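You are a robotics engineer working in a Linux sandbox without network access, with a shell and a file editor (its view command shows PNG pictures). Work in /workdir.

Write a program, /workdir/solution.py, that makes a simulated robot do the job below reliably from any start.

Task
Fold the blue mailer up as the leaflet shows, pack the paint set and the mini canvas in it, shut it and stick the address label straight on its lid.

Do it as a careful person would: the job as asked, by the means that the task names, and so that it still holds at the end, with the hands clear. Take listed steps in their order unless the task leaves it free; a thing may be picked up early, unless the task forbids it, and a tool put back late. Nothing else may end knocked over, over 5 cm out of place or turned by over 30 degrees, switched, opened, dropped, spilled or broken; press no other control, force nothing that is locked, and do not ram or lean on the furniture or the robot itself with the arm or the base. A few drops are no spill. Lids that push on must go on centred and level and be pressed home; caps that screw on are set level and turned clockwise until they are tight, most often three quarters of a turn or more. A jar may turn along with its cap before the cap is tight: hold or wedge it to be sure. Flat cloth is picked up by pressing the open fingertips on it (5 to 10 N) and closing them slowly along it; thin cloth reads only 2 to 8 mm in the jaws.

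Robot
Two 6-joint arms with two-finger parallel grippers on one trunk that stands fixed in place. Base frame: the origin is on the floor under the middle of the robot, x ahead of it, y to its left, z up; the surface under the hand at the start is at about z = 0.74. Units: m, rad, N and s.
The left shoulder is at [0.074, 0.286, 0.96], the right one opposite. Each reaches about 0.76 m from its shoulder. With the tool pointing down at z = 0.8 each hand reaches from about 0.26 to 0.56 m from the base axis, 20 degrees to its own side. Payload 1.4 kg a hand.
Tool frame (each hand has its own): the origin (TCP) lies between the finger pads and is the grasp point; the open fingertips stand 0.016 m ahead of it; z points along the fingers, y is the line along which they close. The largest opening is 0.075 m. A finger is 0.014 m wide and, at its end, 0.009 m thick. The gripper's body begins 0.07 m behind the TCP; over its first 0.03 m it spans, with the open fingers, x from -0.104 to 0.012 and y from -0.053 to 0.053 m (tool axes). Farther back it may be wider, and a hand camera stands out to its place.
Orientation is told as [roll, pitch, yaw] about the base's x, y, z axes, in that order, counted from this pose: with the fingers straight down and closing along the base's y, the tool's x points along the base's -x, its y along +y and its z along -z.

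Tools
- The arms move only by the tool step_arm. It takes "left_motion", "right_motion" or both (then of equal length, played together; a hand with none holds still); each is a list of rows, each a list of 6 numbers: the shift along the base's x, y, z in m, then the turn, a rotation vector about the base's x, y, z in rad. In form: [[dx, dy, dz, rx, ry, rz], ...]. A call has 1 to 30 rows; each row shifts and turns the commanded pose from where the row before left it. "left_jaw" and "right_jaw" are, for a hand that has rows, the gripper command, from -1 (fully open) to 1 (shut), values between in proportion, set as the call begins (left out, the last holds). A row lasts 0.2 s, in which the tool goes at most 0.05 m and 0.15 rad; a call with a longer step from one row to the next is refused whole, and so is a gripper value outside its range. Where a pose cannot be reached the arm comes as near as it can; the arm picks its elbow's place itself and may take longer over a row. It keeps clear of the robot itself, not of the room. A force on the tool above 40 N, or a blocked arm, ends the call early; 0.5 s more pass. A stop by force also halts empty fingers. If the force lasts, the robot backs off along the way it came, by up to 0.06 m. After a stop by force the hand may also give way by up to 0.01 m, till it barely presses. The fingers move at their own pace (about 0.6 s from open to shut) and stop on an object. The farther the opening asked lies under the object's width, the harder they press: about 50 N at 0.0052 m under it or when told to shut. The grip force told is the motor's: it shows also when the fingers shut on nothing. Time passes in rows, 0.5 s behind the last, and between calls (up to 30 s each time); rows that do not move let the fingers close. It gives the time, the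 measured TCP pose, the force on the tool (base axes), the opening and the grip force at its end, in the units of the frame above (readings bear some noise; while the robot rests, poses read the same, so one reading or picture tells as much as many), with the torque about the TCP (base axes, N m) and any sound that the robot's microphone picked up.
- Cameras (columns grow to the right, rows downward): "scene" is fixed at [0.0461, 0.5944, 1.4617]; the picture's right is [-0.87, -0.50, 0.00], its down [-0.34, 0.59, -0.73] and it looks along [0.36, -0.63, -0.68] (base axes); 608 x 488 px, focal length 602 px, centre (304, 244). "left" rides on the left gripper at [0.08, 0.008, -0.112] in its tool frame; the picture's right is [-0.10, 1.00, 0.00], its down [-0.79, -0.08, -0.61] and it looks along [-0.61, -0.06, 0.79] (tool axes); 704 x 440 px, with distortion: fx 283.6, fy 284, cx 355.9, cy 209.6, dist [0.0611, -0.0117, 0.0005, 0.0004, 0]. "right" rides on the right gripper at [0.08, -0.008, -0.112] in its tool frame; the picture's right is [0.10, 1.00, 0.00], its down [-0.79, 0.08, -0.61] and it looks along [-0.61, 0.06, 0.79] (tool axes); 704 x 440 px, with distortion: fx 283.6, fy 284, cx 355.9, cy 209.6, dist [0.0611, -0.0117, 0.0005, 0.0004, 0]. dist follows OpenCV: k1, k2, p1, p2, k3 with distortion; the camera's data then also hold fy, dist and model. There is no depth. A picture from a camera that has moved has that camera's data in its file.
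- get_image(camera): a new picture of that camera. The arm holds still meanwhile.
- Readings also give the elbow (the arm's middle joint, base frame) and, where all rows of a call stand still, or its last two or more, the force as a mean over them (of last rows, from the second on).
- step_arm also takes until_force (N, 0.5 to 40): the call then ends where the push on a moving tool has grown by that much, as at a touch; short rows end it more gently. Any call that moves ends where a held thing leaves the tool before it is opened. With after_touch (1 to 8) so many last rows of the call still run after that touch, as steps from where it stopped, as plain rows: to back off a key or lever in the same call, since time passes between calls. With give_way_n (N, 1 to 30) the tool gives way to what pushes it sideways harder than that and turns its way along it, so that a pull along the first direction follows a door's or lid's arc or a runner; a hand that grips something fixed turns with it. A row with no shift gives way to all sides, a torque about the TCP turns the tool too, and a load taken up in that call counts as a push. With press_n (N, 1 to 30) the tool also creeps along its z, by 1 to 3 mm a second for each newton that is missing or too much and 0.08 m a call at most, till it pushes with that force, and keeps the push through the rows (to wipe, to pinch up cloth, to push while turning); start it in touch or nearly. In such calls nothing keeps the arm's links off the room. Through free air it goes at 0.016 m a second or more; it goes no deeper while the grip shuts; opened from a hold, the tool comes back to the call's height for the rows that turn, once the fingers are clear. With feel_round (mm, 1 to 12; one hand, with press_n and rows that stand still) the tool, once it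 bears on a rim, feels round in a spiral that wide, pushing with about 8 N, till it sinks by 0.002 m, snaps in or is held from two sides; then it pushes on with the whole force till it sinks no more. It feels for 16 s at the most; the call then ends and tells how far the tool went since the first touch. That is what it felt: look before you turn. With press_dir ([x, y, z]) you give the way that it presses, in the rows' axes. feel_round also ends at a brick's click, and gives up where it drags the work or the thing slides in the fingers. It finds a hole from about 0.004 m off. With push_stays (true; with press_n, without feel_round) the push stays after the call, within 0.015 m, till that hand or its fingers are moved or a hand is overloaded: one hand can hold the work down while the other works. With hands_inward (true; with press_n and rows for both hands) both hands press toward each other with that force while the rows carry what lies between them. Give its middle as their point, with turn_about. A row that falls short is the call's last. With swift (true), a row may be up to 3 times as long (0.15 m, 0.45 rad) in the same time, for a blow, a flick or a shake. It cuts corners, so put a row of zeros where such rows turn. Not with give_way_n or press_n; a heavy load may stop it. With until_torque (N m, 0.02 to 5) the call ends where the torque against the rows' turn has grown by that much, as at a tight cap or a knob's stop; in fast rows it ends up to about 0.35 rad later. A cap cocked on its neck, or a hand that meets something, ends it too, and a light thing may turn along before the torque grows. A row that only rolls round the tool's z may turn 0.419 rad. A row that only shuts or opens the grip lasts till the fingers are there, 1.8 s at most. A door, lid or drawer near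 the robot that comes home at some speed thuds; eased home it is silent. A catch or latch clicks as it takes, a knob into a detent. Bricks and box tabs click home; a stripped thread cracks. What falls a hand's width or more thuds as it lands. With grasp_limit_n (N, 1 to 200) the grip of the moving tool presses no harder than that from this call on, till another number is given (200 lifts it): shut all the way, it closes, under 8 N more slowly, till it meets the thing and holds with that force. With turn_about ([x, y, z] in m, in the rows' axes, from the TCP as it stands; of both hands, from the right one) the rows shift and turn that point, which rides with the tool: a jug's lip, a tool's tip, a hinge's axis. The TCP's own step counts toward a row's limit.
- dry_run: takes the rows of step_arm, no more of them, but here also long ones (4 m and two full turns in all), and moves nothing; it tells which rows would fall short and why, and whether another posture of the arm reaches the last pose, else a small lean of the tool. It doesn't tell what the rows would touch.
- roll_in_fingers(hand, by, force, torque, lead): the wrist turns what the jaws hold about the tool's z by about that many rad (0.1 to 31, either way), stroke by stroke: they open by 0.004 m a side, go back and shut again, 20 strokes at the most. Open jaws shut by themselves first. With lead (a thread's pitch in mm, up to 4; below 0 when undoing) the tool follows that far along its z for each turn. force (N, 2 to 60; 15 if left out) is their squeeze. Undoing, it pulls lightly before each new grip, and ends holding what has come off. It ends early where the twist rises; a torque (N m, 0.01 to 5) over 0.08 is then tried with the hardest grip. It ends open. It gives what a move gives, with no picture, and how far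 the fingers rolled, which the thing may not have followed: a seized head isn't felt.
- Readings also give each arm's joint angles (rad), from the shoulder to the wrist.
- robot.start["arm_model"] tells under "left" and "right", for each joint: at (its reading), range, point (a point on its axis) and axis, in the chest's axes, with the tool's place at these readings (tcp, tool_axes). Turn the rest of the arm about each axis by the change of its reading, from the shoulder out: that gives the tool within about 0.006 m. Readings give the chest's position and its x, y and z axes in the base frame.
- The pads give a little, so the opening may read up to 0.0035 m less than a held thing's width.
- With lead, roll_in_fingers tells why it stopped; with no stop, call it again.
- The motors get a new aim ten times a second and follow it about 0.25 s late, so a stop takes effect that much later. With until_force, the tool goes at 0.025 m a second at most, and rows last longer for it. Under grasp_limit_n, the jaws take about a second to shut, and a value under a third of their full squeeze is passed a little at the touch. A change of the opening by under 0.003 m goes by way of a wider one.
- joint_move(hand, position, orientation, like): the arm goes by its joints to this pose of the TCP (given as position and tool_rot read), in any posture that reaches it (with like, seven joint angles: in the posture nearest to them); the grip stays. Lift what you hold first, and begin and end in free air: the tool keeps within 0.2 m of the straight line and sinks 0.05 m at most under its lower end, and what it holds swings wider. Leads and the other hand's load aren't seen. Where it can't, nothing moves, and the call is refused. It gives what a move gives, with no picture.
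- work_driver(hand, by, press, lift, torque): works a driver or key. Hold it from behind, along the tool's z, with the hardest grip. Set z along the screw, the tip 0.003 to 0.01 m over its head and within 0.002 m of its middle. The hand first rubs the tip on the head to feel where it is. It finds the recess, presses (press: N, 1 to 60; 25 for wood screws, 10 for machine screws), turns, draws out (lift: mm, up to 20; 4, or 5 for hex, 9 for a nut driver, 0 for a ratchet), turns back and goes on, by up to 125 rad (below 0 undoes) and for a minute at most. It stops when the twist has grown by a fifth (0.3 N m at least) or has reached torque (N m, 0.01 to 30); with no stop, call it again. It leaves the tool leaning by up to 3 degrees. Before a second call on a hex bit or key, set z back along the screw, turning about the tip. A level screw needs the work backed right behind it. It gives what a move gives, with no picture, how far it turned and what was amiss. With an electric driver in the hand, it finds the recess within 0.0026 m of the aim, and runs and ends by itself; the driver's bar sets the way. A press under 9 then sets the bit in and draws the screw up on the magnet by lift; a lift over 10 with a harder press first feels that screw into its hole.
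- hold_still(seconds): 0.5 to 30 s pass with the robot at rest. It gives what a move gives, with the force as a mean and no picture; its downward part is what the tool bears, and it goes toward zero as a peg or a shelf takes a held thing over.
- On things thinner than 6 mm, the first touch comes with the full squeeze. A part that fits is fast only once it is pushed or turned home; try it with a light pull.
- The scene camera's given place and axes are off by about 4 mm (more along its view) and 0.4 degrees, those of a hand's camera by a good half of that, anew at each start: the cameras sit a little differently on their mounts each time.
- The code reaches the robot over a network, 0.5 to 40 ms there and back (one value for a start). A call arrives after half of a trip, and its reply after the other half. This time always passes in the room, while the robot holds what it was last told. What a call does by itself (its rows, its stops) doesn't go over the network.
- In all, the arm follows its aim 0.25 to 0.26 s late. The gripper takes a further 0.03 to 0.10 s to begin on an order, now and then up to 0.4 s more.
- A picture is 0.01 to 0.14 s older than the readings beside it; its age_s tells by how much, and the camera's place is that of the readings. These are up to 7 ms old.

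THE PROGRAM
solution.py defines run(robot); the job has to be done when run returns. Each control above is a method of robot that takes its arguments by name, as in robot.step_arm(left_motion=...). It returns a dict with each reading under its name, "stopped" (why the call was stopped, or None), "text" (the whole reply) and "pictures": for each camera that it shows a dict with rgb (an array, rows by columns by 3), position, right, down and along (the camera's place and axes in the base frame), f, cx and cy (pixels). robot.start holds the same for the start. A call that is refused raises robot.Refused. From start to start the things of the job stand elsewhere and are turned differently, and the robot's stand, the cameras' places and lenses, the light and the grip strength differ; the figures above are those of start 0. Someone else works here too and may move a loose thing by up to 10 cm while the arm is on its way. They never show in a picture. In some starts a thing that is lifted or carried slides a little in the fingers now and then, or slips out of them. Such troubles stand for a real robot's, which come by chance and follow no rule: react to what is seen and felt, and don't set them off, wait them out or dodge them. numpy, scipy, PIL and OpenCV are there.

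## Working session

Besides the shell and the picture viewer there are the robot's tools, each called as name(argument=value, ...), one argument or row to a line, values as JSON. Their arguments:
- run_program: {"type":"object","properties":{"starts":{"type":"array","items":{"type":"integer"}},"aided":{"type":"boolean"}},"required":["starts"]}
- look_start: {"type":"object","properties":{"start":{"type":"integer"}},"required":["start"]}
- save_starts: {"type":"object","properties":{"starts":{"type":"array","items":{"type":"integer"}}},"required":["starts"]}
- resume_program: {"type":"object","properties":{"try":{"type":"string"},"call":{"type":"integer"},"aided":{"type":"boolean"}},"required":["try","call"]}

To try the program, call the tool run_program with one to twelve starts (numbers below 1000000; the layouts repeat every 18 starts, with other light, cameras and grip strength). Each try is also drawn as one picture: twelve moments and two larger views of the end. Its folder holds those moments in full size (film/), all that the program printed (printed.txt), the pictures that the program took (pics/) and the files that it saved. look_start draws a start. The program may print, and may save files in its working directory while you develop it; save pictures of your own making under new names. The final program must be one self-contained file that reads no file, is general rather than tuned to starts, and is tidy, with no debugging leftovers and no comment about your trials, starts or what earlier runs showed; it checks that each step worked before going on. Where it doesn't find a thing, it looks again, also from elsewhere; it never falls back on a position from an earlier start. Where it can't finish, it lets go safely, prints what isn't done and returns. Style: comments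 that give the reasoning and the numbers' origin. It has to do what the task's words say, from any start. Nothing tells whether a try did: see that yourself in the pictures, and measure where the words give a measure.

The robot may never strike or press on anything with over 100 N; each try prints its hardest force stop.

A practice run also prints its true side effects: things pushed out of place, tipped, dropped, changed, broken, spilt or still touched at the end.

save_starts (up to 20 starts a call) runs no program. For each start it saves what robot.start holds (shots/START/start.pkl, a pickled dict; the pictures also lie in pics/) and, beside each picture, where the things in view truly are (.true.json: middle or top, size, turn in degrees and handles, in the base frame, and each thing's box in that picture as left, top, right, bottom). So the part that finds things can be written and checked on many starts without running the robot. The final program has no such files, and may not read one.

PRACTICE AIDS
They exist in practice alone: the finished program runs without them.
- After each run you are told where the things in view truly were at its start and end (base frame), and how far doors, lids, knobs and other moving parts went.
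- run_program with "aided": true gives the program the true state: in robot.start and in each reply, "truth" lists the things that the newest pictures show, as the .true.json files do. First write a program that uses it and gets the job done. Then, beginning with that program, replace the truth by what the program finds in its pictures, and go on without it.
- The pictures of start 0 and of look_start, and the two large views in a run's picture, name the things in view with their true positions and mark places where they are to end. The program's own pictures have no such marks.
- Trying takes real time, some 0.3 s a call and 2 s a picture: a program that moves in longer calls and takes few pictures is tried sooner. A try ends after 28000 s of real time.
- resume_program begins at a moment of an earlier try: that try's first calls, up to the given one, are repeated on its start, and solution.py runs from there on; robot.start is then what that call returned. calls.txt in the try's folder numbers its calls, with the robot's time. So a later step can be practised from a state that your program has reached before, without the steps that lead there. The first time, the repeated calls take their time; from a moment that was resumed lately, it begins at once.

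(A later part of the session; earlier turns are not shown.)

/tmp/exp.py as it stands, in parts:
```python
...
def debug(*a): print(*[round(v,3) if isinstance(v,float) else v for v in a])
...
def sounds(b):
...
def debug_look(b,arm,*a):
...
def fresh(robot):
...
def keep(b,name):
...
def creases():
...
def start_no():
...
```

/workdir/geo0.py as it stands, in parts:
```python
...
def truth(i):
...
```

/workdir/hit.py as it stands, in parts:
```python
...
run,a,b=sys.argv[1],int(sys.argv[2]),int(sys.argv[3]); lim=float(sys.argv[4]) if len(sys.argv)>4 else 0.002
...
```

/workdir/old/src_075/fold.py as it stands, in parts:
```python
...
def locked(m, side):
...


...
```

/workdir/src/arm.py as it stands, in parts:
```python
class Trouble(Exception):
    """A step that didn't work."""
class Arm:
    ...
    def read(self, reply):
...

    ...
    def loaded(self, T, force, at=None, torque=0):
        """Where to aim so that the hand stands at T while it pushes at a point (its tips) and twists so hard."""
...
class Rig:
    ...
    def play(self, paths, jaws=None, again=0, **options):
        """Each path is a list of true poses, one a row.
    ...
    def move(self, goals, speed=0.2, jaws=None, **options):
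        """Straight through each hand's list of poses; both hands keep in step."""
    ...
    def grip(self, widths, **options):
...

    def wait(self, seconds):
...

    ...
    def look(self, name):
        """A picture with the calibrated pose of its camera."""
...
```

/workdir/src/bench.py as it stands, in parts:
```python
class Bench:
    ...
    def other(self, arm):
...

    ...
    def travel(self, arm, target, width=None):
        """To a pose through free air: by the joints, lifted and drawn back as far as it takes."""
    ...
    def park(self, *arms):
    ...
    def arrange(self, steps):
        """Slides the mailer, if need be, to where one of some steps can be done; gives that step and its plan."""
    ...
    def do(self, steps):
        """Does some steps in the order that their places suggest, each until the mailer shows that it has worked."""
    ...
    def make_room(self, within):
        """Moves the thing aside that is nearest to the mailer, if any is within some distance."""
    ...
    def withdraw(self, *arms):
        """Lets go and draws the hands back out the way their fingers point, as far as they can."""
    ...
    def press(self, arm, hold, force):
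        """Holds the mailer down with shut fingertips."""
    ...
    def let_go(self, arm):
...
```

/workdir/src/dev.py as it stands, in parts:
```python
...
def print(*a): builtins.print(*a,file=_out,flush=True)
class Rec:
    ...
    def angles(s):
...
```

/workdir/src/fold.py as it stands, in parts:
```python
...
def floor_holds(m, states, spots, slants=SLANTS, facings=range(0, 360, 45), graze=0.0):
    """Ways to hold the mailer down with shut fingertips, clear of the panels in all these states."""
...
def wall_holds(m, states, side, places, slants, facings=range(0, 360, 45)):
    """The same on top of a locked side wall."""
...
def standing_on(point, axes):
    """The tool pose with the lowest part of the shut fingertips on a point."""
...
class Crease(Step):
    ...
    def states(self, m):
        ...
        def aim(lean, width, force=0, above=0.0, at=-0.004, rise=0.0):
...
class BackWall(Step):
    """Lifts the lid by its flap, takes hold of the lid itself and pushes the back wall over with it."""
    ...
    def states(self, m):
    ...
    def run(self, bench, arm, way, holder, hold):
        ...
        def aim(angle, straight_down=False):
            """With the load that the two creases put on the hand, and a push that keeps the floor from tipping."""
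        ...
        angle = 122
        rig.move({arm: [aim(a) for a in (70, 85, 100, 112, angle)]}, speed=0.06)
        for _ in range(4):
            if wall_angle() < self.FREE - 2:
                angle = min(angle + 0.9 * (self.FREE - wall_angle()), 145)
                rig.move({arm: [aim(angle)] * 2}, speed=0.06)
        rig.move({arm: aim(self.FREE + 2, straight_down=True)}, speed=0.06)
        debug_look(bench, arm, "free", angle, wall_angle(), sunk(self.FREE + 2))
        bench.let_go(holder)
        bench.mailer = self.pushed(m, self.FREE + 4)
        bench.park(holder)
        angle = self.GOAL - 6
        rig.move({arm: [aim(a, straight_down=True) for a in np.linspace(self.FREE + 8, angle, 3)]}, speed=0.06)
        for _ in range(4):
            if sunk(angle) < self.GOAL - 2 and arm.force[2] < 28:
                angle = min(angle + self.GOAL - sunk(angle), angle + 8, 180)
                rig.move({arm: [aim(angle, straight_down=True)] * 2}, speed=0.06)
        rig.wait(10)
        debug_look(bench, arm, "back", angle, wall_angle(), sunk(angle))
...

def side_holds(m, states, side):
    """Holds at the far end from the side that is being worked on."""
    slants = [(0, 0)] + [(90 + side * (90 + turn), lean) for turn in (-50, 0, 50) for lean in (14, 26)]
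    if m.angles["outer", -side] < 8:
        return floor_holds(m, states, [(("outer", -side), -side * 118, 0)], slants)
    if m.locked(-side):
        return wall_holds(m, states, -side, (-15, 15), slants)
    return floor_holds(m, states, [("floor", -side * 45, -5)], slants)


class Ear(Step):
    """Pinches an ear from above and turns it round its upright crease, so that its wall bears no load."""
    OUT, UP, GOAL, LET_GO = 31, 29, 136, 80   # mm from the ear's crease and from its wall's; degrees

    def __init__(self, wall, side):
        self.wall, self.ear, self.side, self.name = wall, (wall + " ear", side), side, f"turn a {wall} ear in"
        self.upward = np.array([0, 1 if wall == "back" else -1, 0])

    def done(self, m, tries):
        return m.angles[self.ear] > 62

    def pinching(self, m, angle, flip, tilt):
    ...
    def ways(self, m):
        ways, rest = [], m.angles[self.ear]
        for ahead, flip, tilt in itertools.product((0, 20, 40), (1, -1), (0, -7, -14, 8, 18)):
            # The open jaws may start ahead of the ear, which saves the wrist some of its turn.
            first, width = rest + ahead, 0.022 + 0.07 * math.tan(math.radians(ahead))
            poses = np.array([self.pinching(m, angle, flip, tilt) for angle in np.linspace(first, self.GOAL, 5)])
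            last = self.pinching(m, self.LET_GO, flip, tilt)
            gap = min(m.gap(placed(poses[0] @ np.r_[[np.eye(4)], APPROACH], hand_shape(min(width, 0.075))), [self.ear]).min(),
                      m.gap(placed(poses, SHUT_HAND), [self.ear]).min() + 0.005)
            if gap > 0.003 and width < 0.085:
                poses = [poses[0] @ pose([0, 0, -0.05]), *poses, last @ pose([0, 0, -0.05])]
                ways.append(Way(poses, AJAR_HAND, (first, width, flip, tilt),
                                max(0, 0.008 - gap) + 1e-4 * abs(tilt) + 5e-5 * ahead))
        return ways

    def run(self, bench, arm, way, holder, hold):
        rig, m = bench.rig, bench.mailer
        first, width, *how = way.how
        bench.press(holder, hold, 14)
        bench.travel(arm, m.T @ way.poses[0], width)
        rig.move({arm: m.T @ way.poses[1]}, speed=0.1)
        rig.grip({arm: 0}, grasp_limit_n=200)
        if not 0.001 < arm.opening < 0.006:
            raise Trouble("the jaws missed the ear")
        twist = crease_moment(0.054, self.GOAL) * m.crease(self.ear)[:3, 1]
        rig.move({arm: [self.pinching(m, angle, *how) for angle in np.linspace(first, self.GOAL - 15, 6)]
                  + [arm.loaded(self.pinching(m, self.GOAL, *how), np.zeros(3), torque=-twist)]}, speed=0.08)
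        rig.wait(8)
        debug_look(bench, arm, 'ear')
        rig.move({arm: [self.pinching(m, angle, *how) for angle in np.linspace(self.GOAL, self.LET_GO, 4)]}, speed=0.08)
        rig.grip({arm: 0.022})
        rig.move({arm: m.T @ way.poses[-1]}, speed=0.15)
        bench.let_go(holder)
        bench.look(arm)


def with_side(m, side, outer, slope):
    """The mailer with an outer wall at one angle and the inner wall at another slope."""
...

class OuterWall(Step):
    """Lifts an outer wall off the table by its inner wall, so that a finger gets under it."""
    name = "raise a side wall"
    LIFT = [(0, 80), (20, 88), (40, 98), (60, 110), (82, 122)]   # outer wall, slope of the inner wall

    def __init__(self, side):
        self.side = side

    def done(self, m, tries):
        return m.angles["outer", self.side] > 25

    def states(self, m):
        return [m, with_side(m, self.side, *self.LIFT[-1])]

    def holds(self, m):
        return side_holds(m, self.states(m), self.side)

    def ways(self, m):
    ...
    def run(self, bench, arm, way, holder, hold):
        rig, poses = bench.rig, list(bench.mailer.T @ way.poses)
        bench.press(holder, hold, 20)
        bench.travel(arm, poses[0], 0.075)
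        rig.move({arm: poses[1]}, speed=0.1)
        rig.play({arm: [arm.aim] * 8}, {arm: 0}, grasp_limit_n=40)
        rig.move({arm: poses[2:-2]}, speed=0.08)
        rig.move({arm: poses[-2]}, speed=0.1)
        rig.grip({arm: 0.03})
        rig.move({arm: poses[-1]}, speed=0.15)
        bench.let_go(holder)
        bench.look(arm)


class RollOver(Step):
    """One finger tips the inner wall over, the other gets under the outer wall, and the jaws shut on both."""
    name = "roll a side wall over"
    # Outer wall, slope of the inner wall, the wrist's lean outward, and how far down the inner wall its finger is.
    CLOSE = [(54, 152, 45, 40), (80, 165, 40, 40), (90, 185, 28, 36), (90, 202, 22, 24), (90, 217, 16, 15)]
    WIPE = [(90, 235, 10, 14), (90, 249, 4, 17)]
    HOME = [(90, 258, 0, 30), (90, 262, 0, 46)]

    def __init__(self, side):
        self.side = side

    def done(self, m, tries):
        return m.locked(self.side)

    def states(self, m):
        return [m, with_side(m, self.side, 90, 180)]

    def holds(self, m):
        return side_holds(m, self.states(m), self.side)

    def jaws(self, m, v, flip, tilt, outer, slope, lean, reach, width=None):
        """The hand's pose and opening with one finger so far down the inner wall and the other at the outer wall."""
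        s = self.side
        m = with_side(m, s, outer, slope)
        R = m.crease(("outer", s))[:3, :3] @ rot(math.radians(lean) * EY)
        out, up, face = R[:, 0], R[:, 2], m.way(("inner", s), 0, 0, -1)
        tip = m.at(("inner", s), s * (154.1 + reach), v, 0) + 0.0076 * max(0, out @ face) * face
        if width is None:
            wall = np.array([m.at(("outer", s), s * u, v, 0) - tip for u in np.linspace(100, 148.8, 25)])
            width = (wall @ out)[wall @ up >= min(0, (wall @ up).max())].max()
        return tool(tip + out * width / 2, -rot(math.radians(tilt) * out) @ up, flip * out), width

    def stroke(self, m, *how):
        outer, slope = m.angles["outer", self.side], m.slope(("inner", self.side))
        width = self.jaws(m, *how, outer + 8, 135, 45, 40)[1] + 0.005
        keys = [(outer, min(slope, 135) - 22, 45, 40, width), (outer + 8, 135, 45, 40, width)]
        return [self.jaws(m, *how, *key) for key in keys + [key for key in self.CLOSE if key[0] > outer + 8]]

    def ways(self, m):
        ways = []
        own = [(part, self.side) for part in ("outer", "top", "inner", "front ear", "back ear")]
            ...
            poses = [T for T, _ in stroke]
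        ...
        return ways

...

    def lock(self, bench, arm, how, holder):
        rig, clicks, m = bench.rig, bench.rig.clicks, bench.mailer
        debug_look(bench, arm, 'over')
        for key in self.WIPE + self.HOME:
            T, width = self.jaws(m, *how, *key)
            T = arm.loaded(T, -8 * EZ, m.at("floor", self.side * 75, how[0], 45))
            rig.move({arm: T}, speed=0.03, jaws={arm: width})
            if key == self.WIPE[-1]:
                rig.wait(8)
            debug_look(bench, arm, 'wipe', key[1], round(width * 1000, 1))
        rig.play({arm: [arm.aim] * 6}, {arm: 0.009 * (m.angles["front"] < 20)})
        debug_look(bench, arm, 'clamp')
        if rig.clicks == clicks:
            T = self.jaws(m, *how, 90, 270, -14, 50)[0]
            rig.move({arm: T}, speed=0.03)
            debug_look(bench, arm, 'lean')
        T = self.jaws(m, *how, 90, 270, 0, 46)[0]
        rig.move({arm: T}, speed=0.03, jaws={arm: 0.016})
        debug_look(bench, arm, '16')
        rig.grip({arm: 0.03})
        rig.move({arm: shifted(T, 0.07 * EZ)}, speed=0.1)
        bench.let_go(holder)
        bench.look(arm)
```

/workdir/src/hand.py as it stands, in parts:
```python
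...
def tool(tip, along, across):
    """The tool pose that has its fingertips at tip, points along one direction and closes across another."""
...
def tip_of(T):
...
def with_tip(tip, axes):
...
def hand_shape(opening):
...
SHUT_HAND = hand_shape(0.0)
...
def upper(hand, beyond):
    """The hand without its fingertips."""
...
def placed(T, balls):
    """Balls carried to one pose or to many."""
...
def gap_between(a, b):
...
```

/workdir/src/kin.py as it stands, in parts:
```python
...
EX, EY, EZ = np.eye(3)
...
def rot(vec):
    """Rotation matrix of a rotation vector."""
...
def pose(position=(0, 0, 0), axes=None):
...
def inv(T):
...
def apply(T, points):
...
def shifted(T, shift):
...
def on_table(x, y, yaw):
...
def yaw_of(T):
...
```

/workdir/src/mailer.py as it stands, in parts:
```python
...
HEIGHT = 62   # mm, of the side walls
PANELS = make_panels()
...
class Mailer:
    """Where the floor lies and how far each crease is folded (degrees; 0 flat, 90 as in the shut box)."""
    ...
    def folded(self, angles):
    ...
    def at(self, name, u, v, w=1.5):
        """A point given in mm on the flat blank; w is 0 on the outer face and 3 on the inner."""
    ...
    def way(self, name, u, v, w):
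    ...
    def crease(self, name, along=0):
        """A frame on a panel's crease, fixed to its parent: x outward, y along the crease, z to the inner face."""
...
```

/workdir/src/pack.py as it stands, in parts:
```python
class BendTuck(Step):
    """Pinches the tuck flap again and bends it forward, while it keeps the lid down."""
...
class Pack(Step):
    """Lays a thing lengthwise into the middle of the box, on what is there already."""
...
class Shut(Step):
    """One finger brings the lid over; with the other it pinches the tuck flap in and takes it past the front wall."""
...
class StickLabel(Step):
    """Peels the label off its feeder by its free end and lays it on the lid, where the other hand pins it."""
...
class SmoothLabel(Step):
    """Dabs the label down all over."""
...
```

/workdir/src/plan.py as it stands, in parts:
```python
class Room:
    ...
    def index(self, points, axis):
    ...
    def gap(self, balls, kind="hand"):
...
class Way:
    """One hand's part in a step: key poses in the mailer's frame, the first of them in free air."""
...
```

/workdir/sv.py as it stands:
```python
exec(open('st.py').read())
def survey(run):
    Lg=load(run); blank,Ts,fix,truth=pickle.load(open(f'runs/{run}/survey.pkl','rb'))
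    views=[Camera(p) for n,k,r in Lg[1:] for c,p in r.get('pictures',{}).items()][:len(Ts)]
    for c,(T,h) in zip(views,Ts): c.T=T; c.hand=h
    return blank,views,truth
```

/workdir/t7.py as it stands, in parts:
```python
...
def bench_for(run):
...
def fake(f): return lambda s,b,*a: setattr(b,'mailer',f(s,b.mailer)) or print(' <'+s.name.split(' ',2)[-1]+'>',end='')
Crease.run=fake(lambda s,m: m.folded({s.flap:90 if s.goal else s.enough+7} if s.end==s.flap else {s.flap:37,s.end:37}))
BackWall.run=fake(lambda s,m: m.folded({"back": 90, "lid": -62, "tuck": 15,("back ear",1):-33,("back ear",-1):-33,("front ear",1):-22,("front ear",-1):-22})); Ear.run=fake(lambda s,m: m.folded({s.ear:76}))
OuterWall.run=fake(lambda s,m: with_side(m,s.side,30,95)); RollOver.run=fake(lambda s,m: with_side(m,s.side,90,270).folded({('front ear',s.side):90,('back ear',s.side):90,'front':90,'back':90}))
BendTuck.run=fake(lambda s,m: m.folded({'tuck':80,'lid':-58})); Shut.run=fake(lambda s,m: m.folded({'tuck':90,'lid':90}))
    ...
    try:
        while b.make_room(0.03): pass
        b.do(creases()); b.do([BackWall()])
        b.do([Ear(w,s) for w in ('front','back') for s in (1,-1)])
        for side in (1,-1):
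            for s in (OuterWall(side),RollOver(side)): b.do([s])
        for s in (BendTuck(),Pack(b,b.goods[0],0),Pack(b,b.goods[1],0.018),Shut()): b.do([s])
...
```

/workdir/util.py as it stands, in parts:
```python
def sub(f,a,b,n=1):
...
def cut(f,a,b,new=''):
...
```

```bash
cd /workdir && cp -r src old/src_079 && python3 - <<'E'
from util import *
f='src/fold.py'
cut(f,'def side_holds(','class Ear(','''def side_holds(m, states, side, firm=False):
    """Holds at the far end from the side that is being worked on. Only those on the floor keep it from tipping."""
    slants = [(0, 0)] + [(90 + side * (90 + turn), lean) for turn in (-50, 0, 50) for lean in (14, 26)]
    if m.angles["outer", -side] < 8 and not firm:
        return floor_holds(m, states, [(("outer", -side), -side * 118, 0)], slants)
    slants = [(0, 0)] + [(90 + side * (90 + turn), lean) for turn in (-25, 0, 25) for lean in (12, 22, 32)]
    holds = floor_holds(m, states, [("floor", -side * u, v) for u in (20, 40) for v in (-12, 8)], slants, (0, 30, 150, 180, 210, 330))
    return holds + (wall_holds(m, states, -side, (-15, 15), slants) if m.locked(-side) and not firm else [])


''')
sub(f,"31, 29, 136, 80 ","31, 29, 136, 103 ")
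sub(f,'''            poses = np.array([self.pinching(m, angle, flip, tilt) for angle in np.linspace(first, self.GOAL, 5)])
''','''            poses = np.array([self.pinching(m, angle, flip, tilt) for angle in np.linspace(first, self.GOAL, 17)])
''')
sub(f,"poses = [poses[0] @ pose([0, 0, -0.05]), *poses, last @ pose([0, 0, -0.05])]","poses = [poses[0] @ pose([0, 0, -0.05]), *poses[::4], last @ pose([0, 0, -0.05])]")
sub(f,'''m.gap(placed(poses, SHUT_HAND), [self.ear]).min() + 0.005)''','''m.gap(placed(poses, SHUT_HAND), [self.ear, (self.opposite, self.side)]).min() + 0.004)''')
sub(f,'''        self.upward = np.array([0, 1 if wall == "back" else -1, 0])
''','''        self.upward, self.opposite = (EY, "front ear") if wall == "back" else (-EY, "back ear")
''')
sub(f,'''        rig.grip({arm: 0.022})
        rig.move({arm: m.T @ way.poses[-1]}, speed=0.15)''','''        rig.grip({arm: 0.014})
        rig.move({arm: m.T @ way.poses[-1]}, speed=0.15)''')
sub(f,"LIFT = [(0, 80), (20, 88), (40, 98), (60, 110), (82, 122)]","LIFT = [(0, 80), (20, 92), (40, 104), (60, 116), (78, 128)]")
sub(f,'''        return [m, with_side(m, self.side, *self.LIFT[-1])]

    def holds(self, m):
        return side_holds(m, self.states(m), self.side)
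''','''        return [m, with_side(m, self.side, *self.LIFT[-1])]

    def holds(self, m):
        return side_holds(m, self.states(m), self.side, firm=True)
''')
sub(f,'''        bench.press(holder, hold, 20)
        bench.travel(arm, poses[0], 0.075)
        rig.move({arm: poses[1]}, speed=0.1)
        rig.play({arm: [arm.aim] * 8}, {arm: 0}, grasp_limit_n=40)
        rig.move({arm: poses[2:-2]}, speed=0.08)
''','''        bench.press(holder, hold, 22)
        bench.travel(arm, poses[0], 0.075)
        rig.move({arm: poses[1]}, speed=0.1)
        # A light grip slips before it pulls the mailer over.
        rig.play({arm: [arm.aim] * 8}, {arm: 0}, grasp_limit_n=15)
        rig.move({arm: poses[2:-2]}, speed=0.08)
        rig.wait(2)
        debug_look(bench, arm, 'raised')
''')
cut(f,'    def lock(self','@@END@@' if False else '        bench.let_go(holder)\n        bench.look(arm)\n@@','') if False else None
s=open(f).read(); s=s[:s.index('    def lock(self')]+'''    def lock(self, bench, arm, how, holder):
        rig, clicks, m = bench.rig, bench.rig.clicks, bench.mailer
        debug_look(bench, arm, 'over')
        T, width = self.jaws(m, *how, *self.WIPE[0])
        rig.move({arm: T}, speed=0.03, jaws={arm: width})
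        rig.move({arm: self.jaws(m, *how, *self.WIPE[1], width)[0]}, speed=0.03)
        rig.wait(6)
        debug_look(bench, arm, 'wipe', round(width * 1000, 1))
        rig.move({arm: self.jaws(m, *how, 90, 258, 0, 30, width)[0]}, speed=0.04)
        debug_look(bench, arm, 'ride')
        for start, end in ((32, 42), (42, 52)):
            rig.play({arm: [self.jaws(m, *how, 90, 270, 0, start)[0]] * 4}, {arm: 0}, grasp_limit_n=40)
            debug_look(bench, arm, 'clamp')
            rig.play({arm: [arm.aim] * 2 + [self.jaws(m, *how, 90, 270, 0, d)[0] for d in np.linspace(start, end, 10)]},
                     {arm: 0.004}, grasp_limit_n=10)
            debug_look(bench, arm, 'drag')
            if rig.clicks > clicks:
                break
        rig.grip({arm: 0.022})
        debug_look(bench, arm, 'open')
        rig.move({arm: shifted(arm.aim, 0.07 * EZ)}, speed=0.1)
        debug_look(bench, arm, 'up')
        top = standing_on(m.at("floor", self.side * 84, how[0], HEIGHT), arm.aim[:3, :3])
        rig.move({arm: shifted(top, 0.015 * EZ)}, jaws={arm: 0})
        rig.move({arm: [shifted(top, -0.002 * EZ), arm.loaded(top, -12 * EZ)]}, speed=0.04)
        rig.wait(6)
        debug_look(bench, arm, 'pressed')
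        rig.move({arm: [top, shifted(top, 0.04 * EZ)]}, speed=0.1)
        bench.let_go(holder)
        bench.look(arm)
'''
open(f,'w').write(s)
sub('t7.py','''b.do(creases()); b.do([BackWall()])
        b.do([Ear(w,s) for w in ('front','back') for s in (1,-1)])''','''b.do(creases()); b.do([Ear('front',s) for s in (1,-1)]); b.do([BackWall()])
        b.do([Ear('back',s) for s in (1,-1)])''')
sub('t7.py','''"lid": -62, "tuck": 15,("back ear",1):-33,("back ear",-1):-33,("front ear",1):-22,("front ear",-1):-22}''','''"lid": -56, "tuck": 30,("back ear",1):-45,("back ear",-1):-45}''')
sub('t7.py','''m.folded({s.flap:90 if s.goal else s.enough+7} if s.end==s.flap''','''m.folded({s.flap:93 if s.goal else s.enough+7}|({("front ear",1):-35,("front ear",-1):-35} if s.flap=='front' else {}) if s.end==s.flap''')
sub('t7.py','s.ear:76','s.ear:79'); sub('t7.py','with_side(m,s.side,30,95)','with_side(m,s.side,36,108)')
E
cat util.py; cat st.py | head; (python3 t7.py 073_start2 073_start5 073_start11 073_start12 074_start0 > /tmp/a.txt 2>&1 &) ; python3 t7.py 074_start{1,4,8,10,14,15} > /tmp/b.txt 2>&1; sleep 20; cat /tmp/a.txt /tmp/b.txt
```

```text
def sub(f,a,b,n=1):
    s=open(f).read(); assert a in s,(f,a); open(f,'w').write(s.replace(a,b) if n==0 else s.replace(a,b,n))
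def cut(f,a,b,new=''):
    s=open(f).read(); i=s.index(a); j=s.index(b,i) if b else len(s); open(f,'w').write(s[:i]+new+s[j:])
exec(open('lg.py').read()); exec(open('x.py').read())
start=pickle.load(open('shots/10/start.pkl','rb'))
class FakeRig: pass
rig=FakeRig(); L,R=rig.left,rig.right=Arm(start,'left'),Arm(start,'right'); rig.arms={'left':L,'right':R}

 073_start2 <top flap> <top flap> slide r ('inner', -1) 21 <front flap> <tuck flap> <wing flap> <wing flap> slide r ('wing', -1) 7 <front ear in> slide r ('inner', -1) 15 <front ear in> slide r ('wing', -1) 11 <back wall> slide r ('inner', 1) 2 <back ear in> slide r ('inner', 1) 16 <back ear in> aside canvas [ 0.25 -0.45] [ 0.46 -0.48] right -12 aside paint set [ 0.39 -0.41] [ 0.32 -0.46] right 0 !! there is no room to raise a side wall
 time 66

 073_start5 aside canvas [ 0.44 -0.15] [ 0.56 -0.36] right -12 <top flap> <top flap> slide l ('inner', 1) 14 <tuck flap> <wing flap> <front flap> <wing flap> slide r ('wing', 1) 9 <front ear in> slide r ('wing', 1) 11 <front ear in> slide r ('inner', 1) 12 <back wall> slide r front 7 <back ear in> slide r ('inner', -1) 9 <back ear in> aside paint set [ 0.45 -0.28] [ 0.48 -0.3 ] right 0 !! there is no room to raise a side wall
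 time 56

 073_start11 aside canvas [ 0.45 -0.28] [ 0.44 -0.48] right -12 aside paint set [ 0.33 -0.38] [ 0.34 -0.44] right 0 <tuck flap> slide r tuck 25 <front flap> <wing flap> <wing flap> slide r tuck 26 <top flap> <top flap> <front ear in> slide r ('wing', 1) 4 <front ear in> slide r ('inner', 1) 14 <back wall> slide r ('inner', 1) 14 <back ear in> slide r ('inner', -1) 7 <back ear in> !! there is no room to raise a side wall
 time 42

 073_start12 aside paint set [ 0.43 -0.34] [ 0.46 -0.48] right 0 <top flap> <wing flap> slide r ('wing', -1) 7 <wing flap> slide l ('wing', -1) 8 <top flap> <tuck flap> <front flap> slide r ('inner', 1) 15 <front ear in> slide r ('inner', 1) 2 <front ear in> slide r ('inner', 1) 12 <back wall> slide r ('inner', 1) 10 <back ear in> slide r ('inner', -1) 5 <back ear in> !! there is no room to raise a side wall
 time 52

 074_start0 aside paint set [ 0.38 -0.27] [ 0.5  -0.46] right 0 <top flap> <top flap> slide r ('inner', 1) 4 <front flap> slide r ('inner', 1) 13 <tuck flap> slide l ('inner', 1) 15 <wing flap> <wing flap> slide r ('wing', 1) 7 <front ear in> slide l ('inner', 1) 14 <front ear in> slide l ('inner', -1) 15 <back wall> slide l ('inner', -1) 8 <back ear in> slide l ('inner', 1) 6 <back ear in> !! there is no room to raise a side wall
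 time 45
MB 716

 074_start1 aside paint set [ 0.56 -0.3 ] [ 0.52 -0.48] right 0 slide r floor 13 <top flap> <wing flap> <front flap> <wing flap> <tuck flap> slide r ('wing', -1) 6 <top flap> slide r ('wing', 1) 8 <front ear in> slide r ('inner', 1) 5 <front ear in> slide r ('inner', 1) 13 <back wall> slide r ('inner', 1) 8 <back ear in> slide r ('inner', -1) 6 <back ear in> !! there is no room to raise a side wall
 time 53

 074_start4 <top flap> <tuck flap> slide r ('inner', 1) 9 <front flap> <top flap> <wing flap> slide r ('wing', -1) 12 <wing flap> slide r ('inner', 1) 14 <front ear in> slide r ('wing', 1) 5 <front ear in> slide r ('inner', 1) 14 <back wall> slide r ('inner', 1) 6 <back ear in> slide r ('inner', -1) 7 <back ear in> aside canvas [ 0.46 -0.3 ] [ 0.56 -0.32] right -12 aside paint set [ 0.48 -0.4 ] [ 0.54 -0.46] right -24 !! there is no room to raise a side wall
 time 69

 074_start8 <top flap> <top flap> slide l ('inner', 1) 20 <front flap> <wing flap> <wing flap> <tuck flap> slide r ('wing', 1) 7 <front ear in> slide r ('wing', 1) 5 slide r ('inner', 1) 9 <front ear in> slide l ('inner', -1) 14 <back wall> slide l ('inner', -1) 7 <back ear in> slide l ('inner', 1) 7 <back ear in> aside paint set [ 0.42 -0.22] [ 0.56 -0.42] right 0 aside canvas [ 0.32 -0.24] [0.32 0.38] left -36 !! there is no room to raise a side wall
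 time 63

 074_start10 slide r floor 7 <front flap> <wing flap> <tuck flap> <top flap> <wing flap> slide r ('wing', -1) 4 <top flap> slide l ('wing', -1) 10 <front ear in> slide r ('inner', -1) 15 <front ear in> slide r ('inner', -1) 16 <back wall> slide r ('inner', -1) 7 <back ear in> slide r ('inner', -1) 6 <back ear in> aside paint set [ 0.5 -0.4] [ 0.52 -0.46] right 0 !! there is no room to raise a side wall
 time 53

 074_start14 aside canvas [ 0.24 -0.45] [ 0.42 -0.54] right -36 <tuck flap> slide r tuck 10 <top flap> <front flap> <wing flap> slide r ('inner', -1) 7 <top flap> slide r ('inner', 1) 16 <wing flap> slide l ('wing', -1) 7 <front ear in> slide r ('inner', -1) 11 <front ear in> slide r ('inner', 1) 17 <back wall> slide r ('inner', 1) 6 <back ear in> slide r ('inner', -1) 7 <back ear in> aside paint set [ 0.48 -0.44] [ 0.5  -0.48] right 0 !! there is no room to raise a side wall
 time 43

 074_start15 <front flap> slide r front 11 <tuck flap> <top flap> <wing flap> slide r ('inner', 1) 11 <top flap> slide l ('inner', -1) 15 <wing flap> slide r ('wing', 1) 3 <front ear in> slide l ('inner', 1) 14 <front ear in> slide l ('inner', -1) 15 <back wall> slide l front 10 <back ear in> slide r ('inner', -1) 6 <back ear in> aside paint set [ 0.23 -0.21] [ 0.48 -0.42] right 12 aside canvas [ 0.36 -0.31] [ 0.38 -0.38] right 0 !! there is no room to raise a side wall
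 time 52
MB 716
```

```bash
cd /workdir && python3 - <<'E'
from util import *
f='src/fold.py'
cut(f,'class OuterWall(','    def lock(self','''class RollOver(Step):
    """The fingertips raise an outer wall; then one tips the inner wall over, and the jaws shut on both walls."""
    name = "roll a side wall over"
    # Outer wall, slope of the inner wall, the wrist's lean outward, and how far down the inner wall its finger is.
    CLOSE = [(60, 152, 45, 40), (80, 165, 40, 40), (90, 185, 28, 36), (90, 202, 22, 24), (90, 217, 16, 15)]
    WIPE = [(90, 235, 10, 14), (90, 245, 4, 14)]
    HOME = [(90, 258, 0, 30), (90, 270, 0, 50)]

    def __init__(self, side):
        self.side, self.outer, self.inner = side, ("outer", side), ("inner", side)

    def done(self, m, tries):
        return m.locked(self.side)

    def raised(self, m):
        return m if m.angles[self.outer] > 25 else m.folded({self.outer: 42})

    def states(self, m):
        return [m, m.folded({self.outer: 86}), with_side(m, self.side, 90, 180)]

    def holds(self, m):
        return side_holds(m, self.states(m), self.side, firm=m.angles[self.outer] <= 25)

    def axes(self, m, flip, tilt, lean):
        """Out from the wall, up along the fingers, and the tool's axes."""
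        out, _, up = (m.crease(self.outer)[:3, :3] @ rot(math.radians(lean) * EY)).T
        return out, up, tool(0 * EZ, -rot(math.radians(tilt) * out) @ up, flip * out)[:3, :3]

    def lifts(self, m, v, flip, tilt):
        """Two strokes with shut fingers: the first drags the fold off the table, the second gets under it."""
        s, (out, _, axes) = self.side, self.axes(m, flip, tilt, 45)

        def at(outer, panel, u, deeper):
            now = m.folded({self.outer: outer})
            return with_tip(now.at(panel, s * u, v, 0) + 0.0072 * out - deeper * now.way(self.outer, s, 0, 0), axes)

        drag = [at(outer, self.inner, 163, deeper) for outer, deeper in
                ((0, -0.015), (0, 0.007), (15, 0.007), (30, 0.005), (45, 0.003), (45, -0.004), (25, -0.018))]
        push = [at(outer, self.outer, u, 0) for outer, u in ((11, 168), (17, 136), (35, 136), (55, 136), (72, 136), (86, 136))]
        return drag, push, [at(50, self.outer, 140, 0), at(30, self.outer, 180, 0)]

    def jaws(self, m, v, flip, tilt, outer, slope, lean, reach, width=None):
        """The hand's pose and opening with one finger so far down the inner wall and the other at the outer wall."""
        s, (out, up, axes) = self.side, self.axes(m, flip, tilt, lean)
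        m = with_side(m, s, outer, slope)
        face = m.way(self.inner, 0, 0, -1)
        tip = m.at(self.inner, s * (154.1 + reach), v, 0) + 0.0076 * max(0, out @ face) * face
        if width is None:
            wall = np.array([m.at(self.outer, s * u, v, 0) - tip for u in np.linspace(100, 148.8, 25)])
            width = (wall @ out)[wall @ up >= min(0, (wall @ up).max())].max()
        return with_tip(tip + out * width / 2, axes), width

    def stroke(self, m, *how):
        outer, slope = m.angles[self.outer], m.slope(self.inner)
        width = self.jaws(m, *how, outer + 8, 135, 45, 40)[1] + 0.005
        keys = [(outer, min(slope, 135) - 22, 45, 40, width), (outer + 8, 135, 45, 40, width)]
        return [self.jaws(m, *how, *key) for key in keys + [key for key in self.CLOSE if key[0] > outer + 8]]

    def ways(self, m):
        ways = []
        own = [(part, self.side) for part in ("outer", "top", "inner", "front ear", "back ear")]
        for how in itertools.product((-22, -12, 12, 22), (1, -1), (0, -8, 8, -15, 15)):
            stroke = self.stroke(self.raised(m), *how) + [self.jaws(m, *how, *key) for key in self.WIPE[1:] + self.HOME[1:]]
            poses = [T for T, _ in stroke]
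            gap = min(m.gap(placed(T, hand_shape(width)), own) for T, width in stroke)
            if self.raised(m) is not m:
                drag, push, _ = self.lifts(m, *how)
                poses = [drag[0], drag[4], push[-1]] + poses
                gap = min(gap, placed(drag[0], upper(SHUT_HAND, 0.03))[:, 2].min() - 0.004)
            if gap > 0.003:
                poses = [poses[0] @ pose([0, 0, -0.03])] + poses + [poses[-1] @ pose([0, 0, -0.06])]
                ways.append(Way(poses, hand_shape(0.045), how, max(0, 0.008 - gap) + 1e-4 * abs(how[2]), shared=slice(-4)))
        return ways

    def run(self, bench, arm, way, holder, hold):
        rig, m = bench.rig, bench.mailer
        bench.press(holder, hold, 20)
        if self.raised(m) is not m:
            drag, push, back = self.lifts(m, *way.how)
            bench.travel(arm, m.T @ way.poses[0], 0)
            rig.move({arm: drag[:5]}, speed=0.05)
            debug_look(bench, arm, 'drag')
            rig.move({arm: drag[5:] + push}, speed=0.07)
            rig.wait(5)
            debug_look(bench, arm, 'push')
            rig.move({arm: back}, speed=0.1)
            bench.look(arm)
            m = bench.mailer
            if self.raised(m) is not m:
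                raise Trouble("a side wall doesn't stay up")
        stroke = self.stroke(m, *way.how)
        bench.travel(arm, stroke[0][0] @ pose([0, 0, -0.03]), stroke[0][1])
        for T, width in stroke[:-1]:
            rig.move({arm: T}, speed=0.08, jaws={arm: width}, grasp_limit_n=50)
        bench.let_go(holder)
        bench.mailer = with_side(m, self.side, 90, 200)
        bench.park(holder)
        rig.move({arm: stroke[-1][0]}, speed=0.08, jaws={arm: stroke[-1][1]})
        self.lock(bench, arm, way.how)

''')
sub(f,'def lock(self, bench, arm, how, holder):','def lock(self, bench, arm, how):')
sub(f,'''        rig.move({arm: [top, shifted(top, 0.04 * EZ)]}, speed=0.1)
        bench.let_go(holder)
''','''        rig.move({arm: [top, shifted(top, 0.04 * EZ)]}, speed=0.1)
''')
sub('t7.py','OuterWall.run=fake(lambda s,m: with_side(m,s.side,36,108)); ','')
sub('t7.py','''        for side in (1,-1):
            for s in (OuterWall(side),RollOver(side)): b.do([s])''','''        b.do([RollOver(s) for s in (1,-1)])''')
E
cat > t13.py <<'E'
exec(open('t7.py').read().split("if __name__")[0])
m=Mailer(np.eye(4),{"back":91,"front":90,"lid":-56,"tuck":30,**{(w+" ear",s):79 for w in('front','back') for s in (1,-1)},('wing',1):95,('wing',-1):95,('top',1):40,('inner',1):38,('top',-1):40,('inner',-1):38})
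for state in (m,with_side(m,-1,90,270).folded({('front ear',-1):90,('back ear',-1):90})):
    st=RollOver(1); W=st.ways(state); H=st.holds(state); print(len(W),len(H)); print([w.how for w in W])
    for h in H:
        hb=placed(h.poses[-1],SHUT_HAND); g=[gap_between(placed(w.poses[w.shared],w.shape).reshape(-1,4),hb) for w in W]
        print(h.how,round(h.cost*1000,1),round(max(g)*1000),round(min(g)*1000),end=' | ')
    print()
E
python3 t13.py
```

```text
1 3
[(22, 1, 0)]
(('floor', -20, -12), (180, 22), 180) 3.4 13 13 | (('floor', -20, 8), (180, 22), 150) 3.9 10 10 | (('floor', -40, -12), (180, 32), 180) 7.0 50 50 | 
1 2
[(22, 1, 0)]
(('floor', -20, -12), (180, 22), 180) 3.4 13 13 | (('floor', -20, 8), (180, 22), 150) 3.9 10 10 | 
```

```bash
cd /workdir && cat > t13.py <<'E'
exec(open('t7.py').read().split("if __name__")[0])
m=Mailer(np.eye(4),{"back":91,"front":90,"lid":-56,"tuck":30,**{(w+" ear",s):79 for w in('front','back') for s in (1,-1)},('wing',1):95,('wing',-1):95,('top',1):40,('inner',1):38,('top',-1):40,('inner',-1):38})
st=RollOver(1); own = [(part, 1) for part in ("outer", "top", "inner", "front ear", "back ear")]
nm=lambda p:(p if isinstance(p,str) else p[0])[:5]
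def worst(m,balls,skip):
    g={p:m.gap(balls,[q for q in PANELS if q!=p]).min() for p in PANELS if p not in skip}; p=min(g,key=g.get); return g[p],nm(p)
for v in (-26,-18,-8,0,8,18,26):
  for flip in (1,-1):
    out=[]
    for tilt in (-25,-15,-8,0,8,15,25):
        how=(v,flip,tilt); stroke = st.stroke(st.raised(m), *how) + [st.jaws(m, *how, *key) for key in st.WIPE[1:] + st.HOME[1:]]
        g=[(*worst(m,placed(T,hand_shape(w)),own),k) for k,(T,w) in enumerate(stroke)]; g=min(g)
        drag=st.lifts(m,*how)[0]; tb=placed(drag[0], upper(SHUT_HAND, 0.03))[:, 2].min()
        out.append(f"{tilt}:{g[0]*1000:.0f}{g[1]}{g[2]}/{tb*1000:.0f}")
    print(v,flip,*out)
E
python3 t13.py
```

```text
-26 1 -25:-8lid8/20 -15:-9wing8/21 -8:-7wing8/22 0:-2wing8/22 8:-1front8/19 15:-3front8/15 25:-3front7/4
-26 -1 -25:-21wing8/4 -15:-19wing8/15 -8:-11wing8/19 0:-8wing8/22 8:-6wing8/22 15:1front8/21 25:-3front8/20
-18 1 -25:-5lid8/20 -15:-9wing8/21 -8:-7wing8/22 0:-5wing8/22 8:-1front8/19 15:-3front8/15 25:-3front8/4
-18 -1 -25:-22wing8/4 -15:-20wing8/15 -8:-16wing8/19 0:-8wing8/22 8:-7wing8/22 15:-4wing8/21 25:1front8/20
-8 1 -25:-3tuck7/20 -15:-10wing8/21 -8:-7wing8/22 0:-5wing8/22 8:-1front8/19 15:-2front8/15 25:-2front8/4
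-8 -1 -25:-22wing8/4 -15:-20wing8/15 -8:-19wing8/19 0:-9wing8/22 8:-7wing8/22 15:-6wing8/21 25:3wing8/20
0 1 -25:-5wing8/20 -15:-10lid8/21 -8:-5wing8/22 0:-3wing8/22 8:-1front8/19 15:-2front8/15 25:-1front8/4
0 -1 -25:-23wing8/4 -15:-21wing8/15 -8:-19wing8/19 0:-12wing8/22 8:-8wing8/22 15:-7wing8/21 25:-1wing8/20
8 1 -25:-7wing8/20 -15:-12lid8/21 -8:-2wing8/22 0:-1wing8/22 8:-1wing8/19 15:-3front8/15 25:0front8/4
8 -1 -25:-23wing8/4 -15:-21wing8/15 -8:-20wing8/19 0:-16wing8/22 8:-8wing8/22 15:-7wing8/21 25:-5wing8/20
18 1 -25:-8wing8/20 -15:-6lid8/21 -8:-4tuck8/22 0:3front8/22 8:3wing8/19 15:-1front8/15 25:-3front8/4
18 -1 -25:-25lid8/4 -15:-21wing8/15 -8:-20wing8/19 0:-18wing8/22 8:-9wing8/22 15:-7wing8/21 25:-6wing8/20
26 1 -25:-8wing8/20 -15:-7wing8/21 -8:-7tuck8/22 0:6front8/22 8:-3front8/19 15:2front8/15 25:-3front8/4
26 -1 -25:-24lid8/4 -15:-22wing8/15 -8:-21wing8/19 0:-19wing8/22 8:-13wing8/22 15:-8wing8/21 25:-6wing8/20
```

```bash
cd /workdir && python3 - <<'E'
from util import *
f='src/fold.py'
sub(f,"HOME = [(90, 258, 0, 30), (90, 270, 0, 50)]","HOME = [(90, 258, 0, 26), (90, 270, 0, 40)]")
sub(f,"90, 258, 0, 30, width","90, 258, 0, 26, width")
sub(f,"((32, 42), (42, 52))","((28, 36), (32, 42))")
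E
python3 t13.py; cat > t14.py <<'E'
exec(open('t7.py').read().split("if __name__")[0])
m=Mailer(np.eye(4),{"back":91,"front":90,"lid":-56,"tuck":30,**{(w+" ear",s):79 for w in('front','back') for s in (1,-1)},('wing',1):95,('wing',-1):95,('top',1):40,('inner',1):38,('top',-1):40,('inner',-1):38})
st=RollOver(1)
for state in (m,with_side(m,-1,90,270).folded({('front ear',-1):90,('back ear',-1):90})):
    W=st.ways(state); print([w.how for w in W])
    slants=[(0,0)]+list(itertools.product(range(120,300,20),(10,20,30,40)))
    H=floor_holds(state,st.states(state),[("floor",u,v) for u in (-45,-30,-15,0) for v in (-20,-5,10,25)],slants,range(0,360,20)); print(len(H))
    sw=[placed(w.poses[w.shared],w.shape).reshape(-1,4) for w in W[:2]]
    R=[]
    for h in H:
        hb=placed(h.poses[-1],SHUT_HAND); g=min(gap_between(x,hb) for x in sw)
        if g>0.018: R.append((h.how,round(h.cost*1000,1),round(g*1000)))
    print(len(R))
    for k in sorted({(r[0][1],r[0][2]) for r in R}): print(k,[r[0][0][1:] for r in R if (r[0][1],r[0][2])==k and r[1]<7],end='; ')
    print()
E
python3 t14.py
```

```text
-26 1 -25:-12lid8/20 -15:-8wing8/21 -8:-6wing8/22 0:-1front8/22 8:-1front8/19 15:-2front8/15 25:-3front7/4
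-26 -1 -25:-21wing8/4 -15:-18wing8/15 -8:-8wing8/19 0:-7wing8/22 8:-6wing8/22 15:4front8/21 25:-3front8/20
-18 1 -25:-11lid8/20 -15:-8wing8/21 -8:-5wing8/22 0:-2front8/22 8:-1front8/19 15:-3front8/15 25:-3front8/4
-18 -1 -25:-21wing8/4 -15:-19wing8/15 -8:-11wing8/19 0:-8wing8/22 8:-6wing8/22 15:-1wing8/21 25:3front8/20
-8 1 -25:-7lid8/20 -15:-6wing8/21 -8:-2wing8/22 0:-2front8/22 8:-1front8/19 15:-2front8/15 25:-2front8/4
-8 -1 -25:-21wing8/4 -15:-19wing8/15 -8:-15wing8/19 0:-8wing8/22 8:-7wing8/22 15:-5wing8/21 25:5wing8/20
0 1 -25:-4tuck7/20 -15:-3lid8/21 -8:1wing8/22 0:2front8/22 8:-1front8/19 15:-2front8/15 25:-1front8/4
0 -1 -25:-22wing8/4 -15:-20wing8/15 -8:-18wing8/19 0:-8wing8/22 8:-7wing8/22 15:-6wing8/21 25:1wing8/20
8 1 -25:-6wing8/20 -15:-7tuck8/21 -8:5wing8/22 0:7wing8/22 8:2front8/19 15:-3front8/15 25:0front8/4
8 -1 -25:-22wing8/4 -15:-20wing8/15 -8:-19wing8/19 0:-10wing8/22 8:-7wing8/22 15:-6wing8/21 25:-3wing8/20
18 1 -25:-7wing8/20 -15:-6tuck8/21 -8:-1tuck8/22 0:12wing8/22 8:5front8/19 15:-1front8/15 25:-0front8/4
18 -1 -25:-23wing8/4 -15:-20wing8/15 -8:-19wing8/19 0:-14wing8/22 8:-8wing8/22 15:-7wing8/21 25:-5wing8/20
26 1 -25:-8wing8/20 -15:-7wing8/21 -8:-6tuck8/22 0:9wing6/22 8:3front8/19 15:2front8/15 25:1front8/4
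26 -1 -25:-24lid8/4 -15:-18wing8/15 -8:-18wing8/19 0:-17wing8/22 8:-8wing8/22 15:-7wing8/21 25:-6wing8/20
[(12, 1, 0), (22, 1, 0), (22, 1, 8)]
48
17
((160, 20), 120) [(-45, 10), (-30, 10)]; ((160, 30), 120) [(-15, 10)]; ((160, 30), 140) [(-15, -5)]; ((180, 20), 140) [(-45, 10)]; ((180, 20), 180) [(-45, -20), (-30, -20)]; ((180, 20), 200) [(-45, -20)]; ((200, 20), 140) [(-45, 25)]; ((200, 20), 180) [(-45, -5)]; ((200, 30), 220) [(-15, -5)]; ((200, 40), 220) []; ((220, 20), 160) [(-45, 25)]; ((220, 20), 180) [(-45, -5)]; ((220, 20), 200) [(-45, -5)]; ((220, 30), 240) [(-15, -5)]; ((280, 40), 260) [(-45, 25)]; 
[(12, 1, 0), (22, 1, 0), (22, 1, 8)]
37
9
((180, 20), 180) [(-45, -20), (-30, -20)]; ((180, 30), 180) [(-30, -20), (-15, -20)]; ((180, 30), 200) [(-15, -20)]; ((200, 20), 180) [(-45, -5)]; ((220, 20), 180) [(-45, -5)]; ((220, 20), 200) [(-45, -5)]; ((280, 40), 260) [(-45, 25)]; 
```

```bash
cd /workdir && python3 - <<'E'
from util import *
f='src/fold.py'
cut(f,'def side_holds(','class Ear(','''def side_holds(m, states, side, firm=False):
    """Holds at the far end from the side that is being worked on. Only those on the floor keep it from tipping."""
    far = lambda turn: 90 + side * (90 + turn)
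    slants = [(0, 0)] + [(far(turn), lean) for turn in (-50, 0, 50) for lean in (14, 26)]
    if m.angles["outer", -side] < 8 and not firm:
        return floor_holds(m, states, [(("outer", -side), -side * 118, 0)], slants)
    if m.locked(-side) and not firm:
        return wall_holds(m, states, -side, (-15, 15), slants)
    return floor_holds(m, states, [("floor", -side * u, v) for u in (28, 43) for v in (-20, -5, 15)],
                       [(far(turn), lean) for turn in (-20, 0, 20, 40) for lean in (18, 27)],
                       [far(turn) for turn in range(-60, 61, 20)])


''')
sub(f,"itertools.product((-22, -12, 12, 22), (1, -1), (0, -8, 8, -15, 15))","itertools.product((-26, -16, -8, 8, 16, 26), (1, -1), (0, -7, 7, -16, 16, -25, 25))")
E
sed -i 's/        while b.make_room(0.03): pass/        while b.make_room(0.03): pass/' t7.py
cat > t15.py <<'E'
exec(open('t7.py').read().split("if __name__")[0])
os.environ['V']='1'
for run in sys.argv[1:]:
    b=bench_for(run); t=time.time(); print('\n',run,end='')
    try:
        while b.make_room(0.03): pass
        b.mailer=Mailer(on_table(0.39,0,np.radians(80)),{"back":91,"front":90,"lid":-56,"tuck":30,**{(w+" ear",s):79 for w in('front','back') for s in (1,-1)},('wing',1):95,('wing',-1):95,('top',1):40,('inner',1):38,('top',-1):40,('inner',-1):38})
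        b.do([RollOver(s) for s in (1,-1)])
    except Trouble as e: print(' !!',e)
    print(' time',round(time.time()-t),flush=True)
E
(python3 t15.py 073_start2 073_start5 073_start11 073_start12 074_start0 > /tmp/a.txt 2>&1 &) ; python3 t15.py 074_start{1,4,8,10,14,15} > /tmp/b.txt 2>&1; sleep 5; cat /tmp/a.txt /tmp/b.txt | sed 's/array//g; s/np.float64//g'
```

```text
 073_start2 <side wall over>(([0.39, 0.  ]), 102, ([22.09], dtype=float32), (28.0)) slide r ('outer', -1) 4 <side wall over> time 7

 073_start5 aside canvas [ 0.44 -0.15] [ 0.56 -0.36] right -12 <side wall over>(([0.39, 0.03]), 72, ([22.09], dtype=float32), (27.414213562373096)) slide r ('inner', -1) 3 <side wall over> time 8

 073_start11 aside canvas [ 0.45 -0.28] [ 0.44 -0.48] right -12 aside paint set [ 0.33 -0.38] [ 0.34 -0.44] right 0(([ 0.38, -0.18]), 102, ([20.63, 16.43], dtype=float32), (43.1604778891017)) slide r ('inner', -1) 13 <side wall over> <side wall over> time 10

 073_start12 aside paint set [ 0.43 -0.34] [ 0.46 -0.48] right 0 <side wall over> <side wall over> time 5

 074_start0 aside paint set [ 0.38 -0.27] [ 0.5  -0.46] right 0 <side wall over>(([ 0.41, -0.03]), 72, ([22.09], dtype=float32), (27.732050807568875)) slide r ('outer', -1) 3 <side wall over> time 8

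 074_start1 aside paint set [ 0.56 -0.3 ] [ 0.52 -0.48] right 0(([ 0.33, -0.01]), 95, ([22.81, 25.21], dtype=float32), (47.489485822530625)) slide r ('inner', -1) 6 <side wall over> <side wall over> time 10

 074_start4 <side wall over>(([0.36, 0.01]), 102, ([21.31]), (29.14626436994197)) slide r ('outer', -1) 4 <side wall over> time 7

 074_start8(([0.42, 0.03]), 102, ([25.21, 22.01], dtype=float32), (34.74626432672861)) slide r ('inner', -1) 5 <side wall over> <side wall over> time 8

 074_start10 <side wall over>(([ 0.41, -0.14]), 80, ([21.49], dtype=float32), (34.41421356237309)) slide r ('outer', -1) 10 <side wall over> time 7

 074_start14 aside canvas [ 0.24 -0.45] [ 0.42 -0.54] right -36(([ 0.33, -0.2 ]), 88, ([25.21, 13.82], dtype=float32), (73.65271054892219)) slide r ('inner', -1) 14 <side wall over>(([ 0.35, -0.17]), 80, ([21.31]), (27.732050807568875)) slide r ('outer', 1) 3 <side wall over> time 14

 074_start15 <side wall over> <side wall over> time 4
```

```bash
cd /workdir && cat > e51.py <<'E'
def label_note(b,arm,*a):
    r=b.rig.robot
    for c in ('left','right'): b.rig.look(c)
    t=r.truth.get('address label'); M=b.mailer.T; p=apply(inv(M)@b.G,t['centre'])*1000
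    debug('  ',*a,tip_of(inv(M)@arm.now())*1000,arm.force.round(),round(arm.opening*1000,1),p.round(),round((t['yaw']-np.degrees(yaw_of(inv(b.G)@M)))%180,1),t['tilt'],t['foot_top_z'],r.n-t['n'],r.angles(),sounds(b))
def once(b,step):
    step,plan=b.arrange([step]); print('--',step.name,plan[0].hand,plan[1].how,plan[3] and plan[3].how,{str(k):round(b.mailer.angles[k]) for k in ('front','back',('wing',1),('wing',-1),'tuck','lid')})
    try: step.run(b,*plan)
    except Trouble as e: print('!!',e); b.withdraw(plan[0],b.other(plan[0])); b.look(plan[0])
def finish(b):
    b.do([BendTuck()]); keep(b,'g')
    try: b.do([Pack(b,b.goods[0],0)]); b.do([Pack(b,b.goods[1],0.018)])
    except Trouble as e: print('!!',e)
    keep(b,'h')
    once(b,Shut()); keep(b,'i')
    if b.mailer.slope('lid')<170: return
    b.do([StickLabel(b,0),StickLabel(b,180)]); b.do([SmoothLabel()]); b.park(); keep(b,'j')
def whole(b):
    while b.make_room(0.03): pass
    b.do(creases()); keep(b,'b')
    b.do([Ear('front',s) for s in (1,-1)])
    b.do([BackWall()]); keep(b,'c')
    b.do([Ear('back',s) for s in (1,-1)]); keep(b,'d')
    for side in (1,-1):
        for _ in range(2):
            if not b.mailer.locked(side): once(b,RollOver(side))
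        keep(b,'f%d'%side)
    if b.mailer.locked(1) and b.mailer.locked(-1): finish(b)
def main(robot):
    b=fresh(robot); keep(b,'a')
    n=start_no()
    if n in (10,):
        Shut.holds=BendTuck.holds=lambda s,m: floor_holds(m,s.states(m),[(('outer',k),k*135,0) for k in (1,-1)])
        b.do([c for c in creases() if c.flap[0]!='top']); b.do([BackWall()]); keep(b,'c')
        return finish(b)
    whole(b)
E
./b e51
```

```text
(no output)
```

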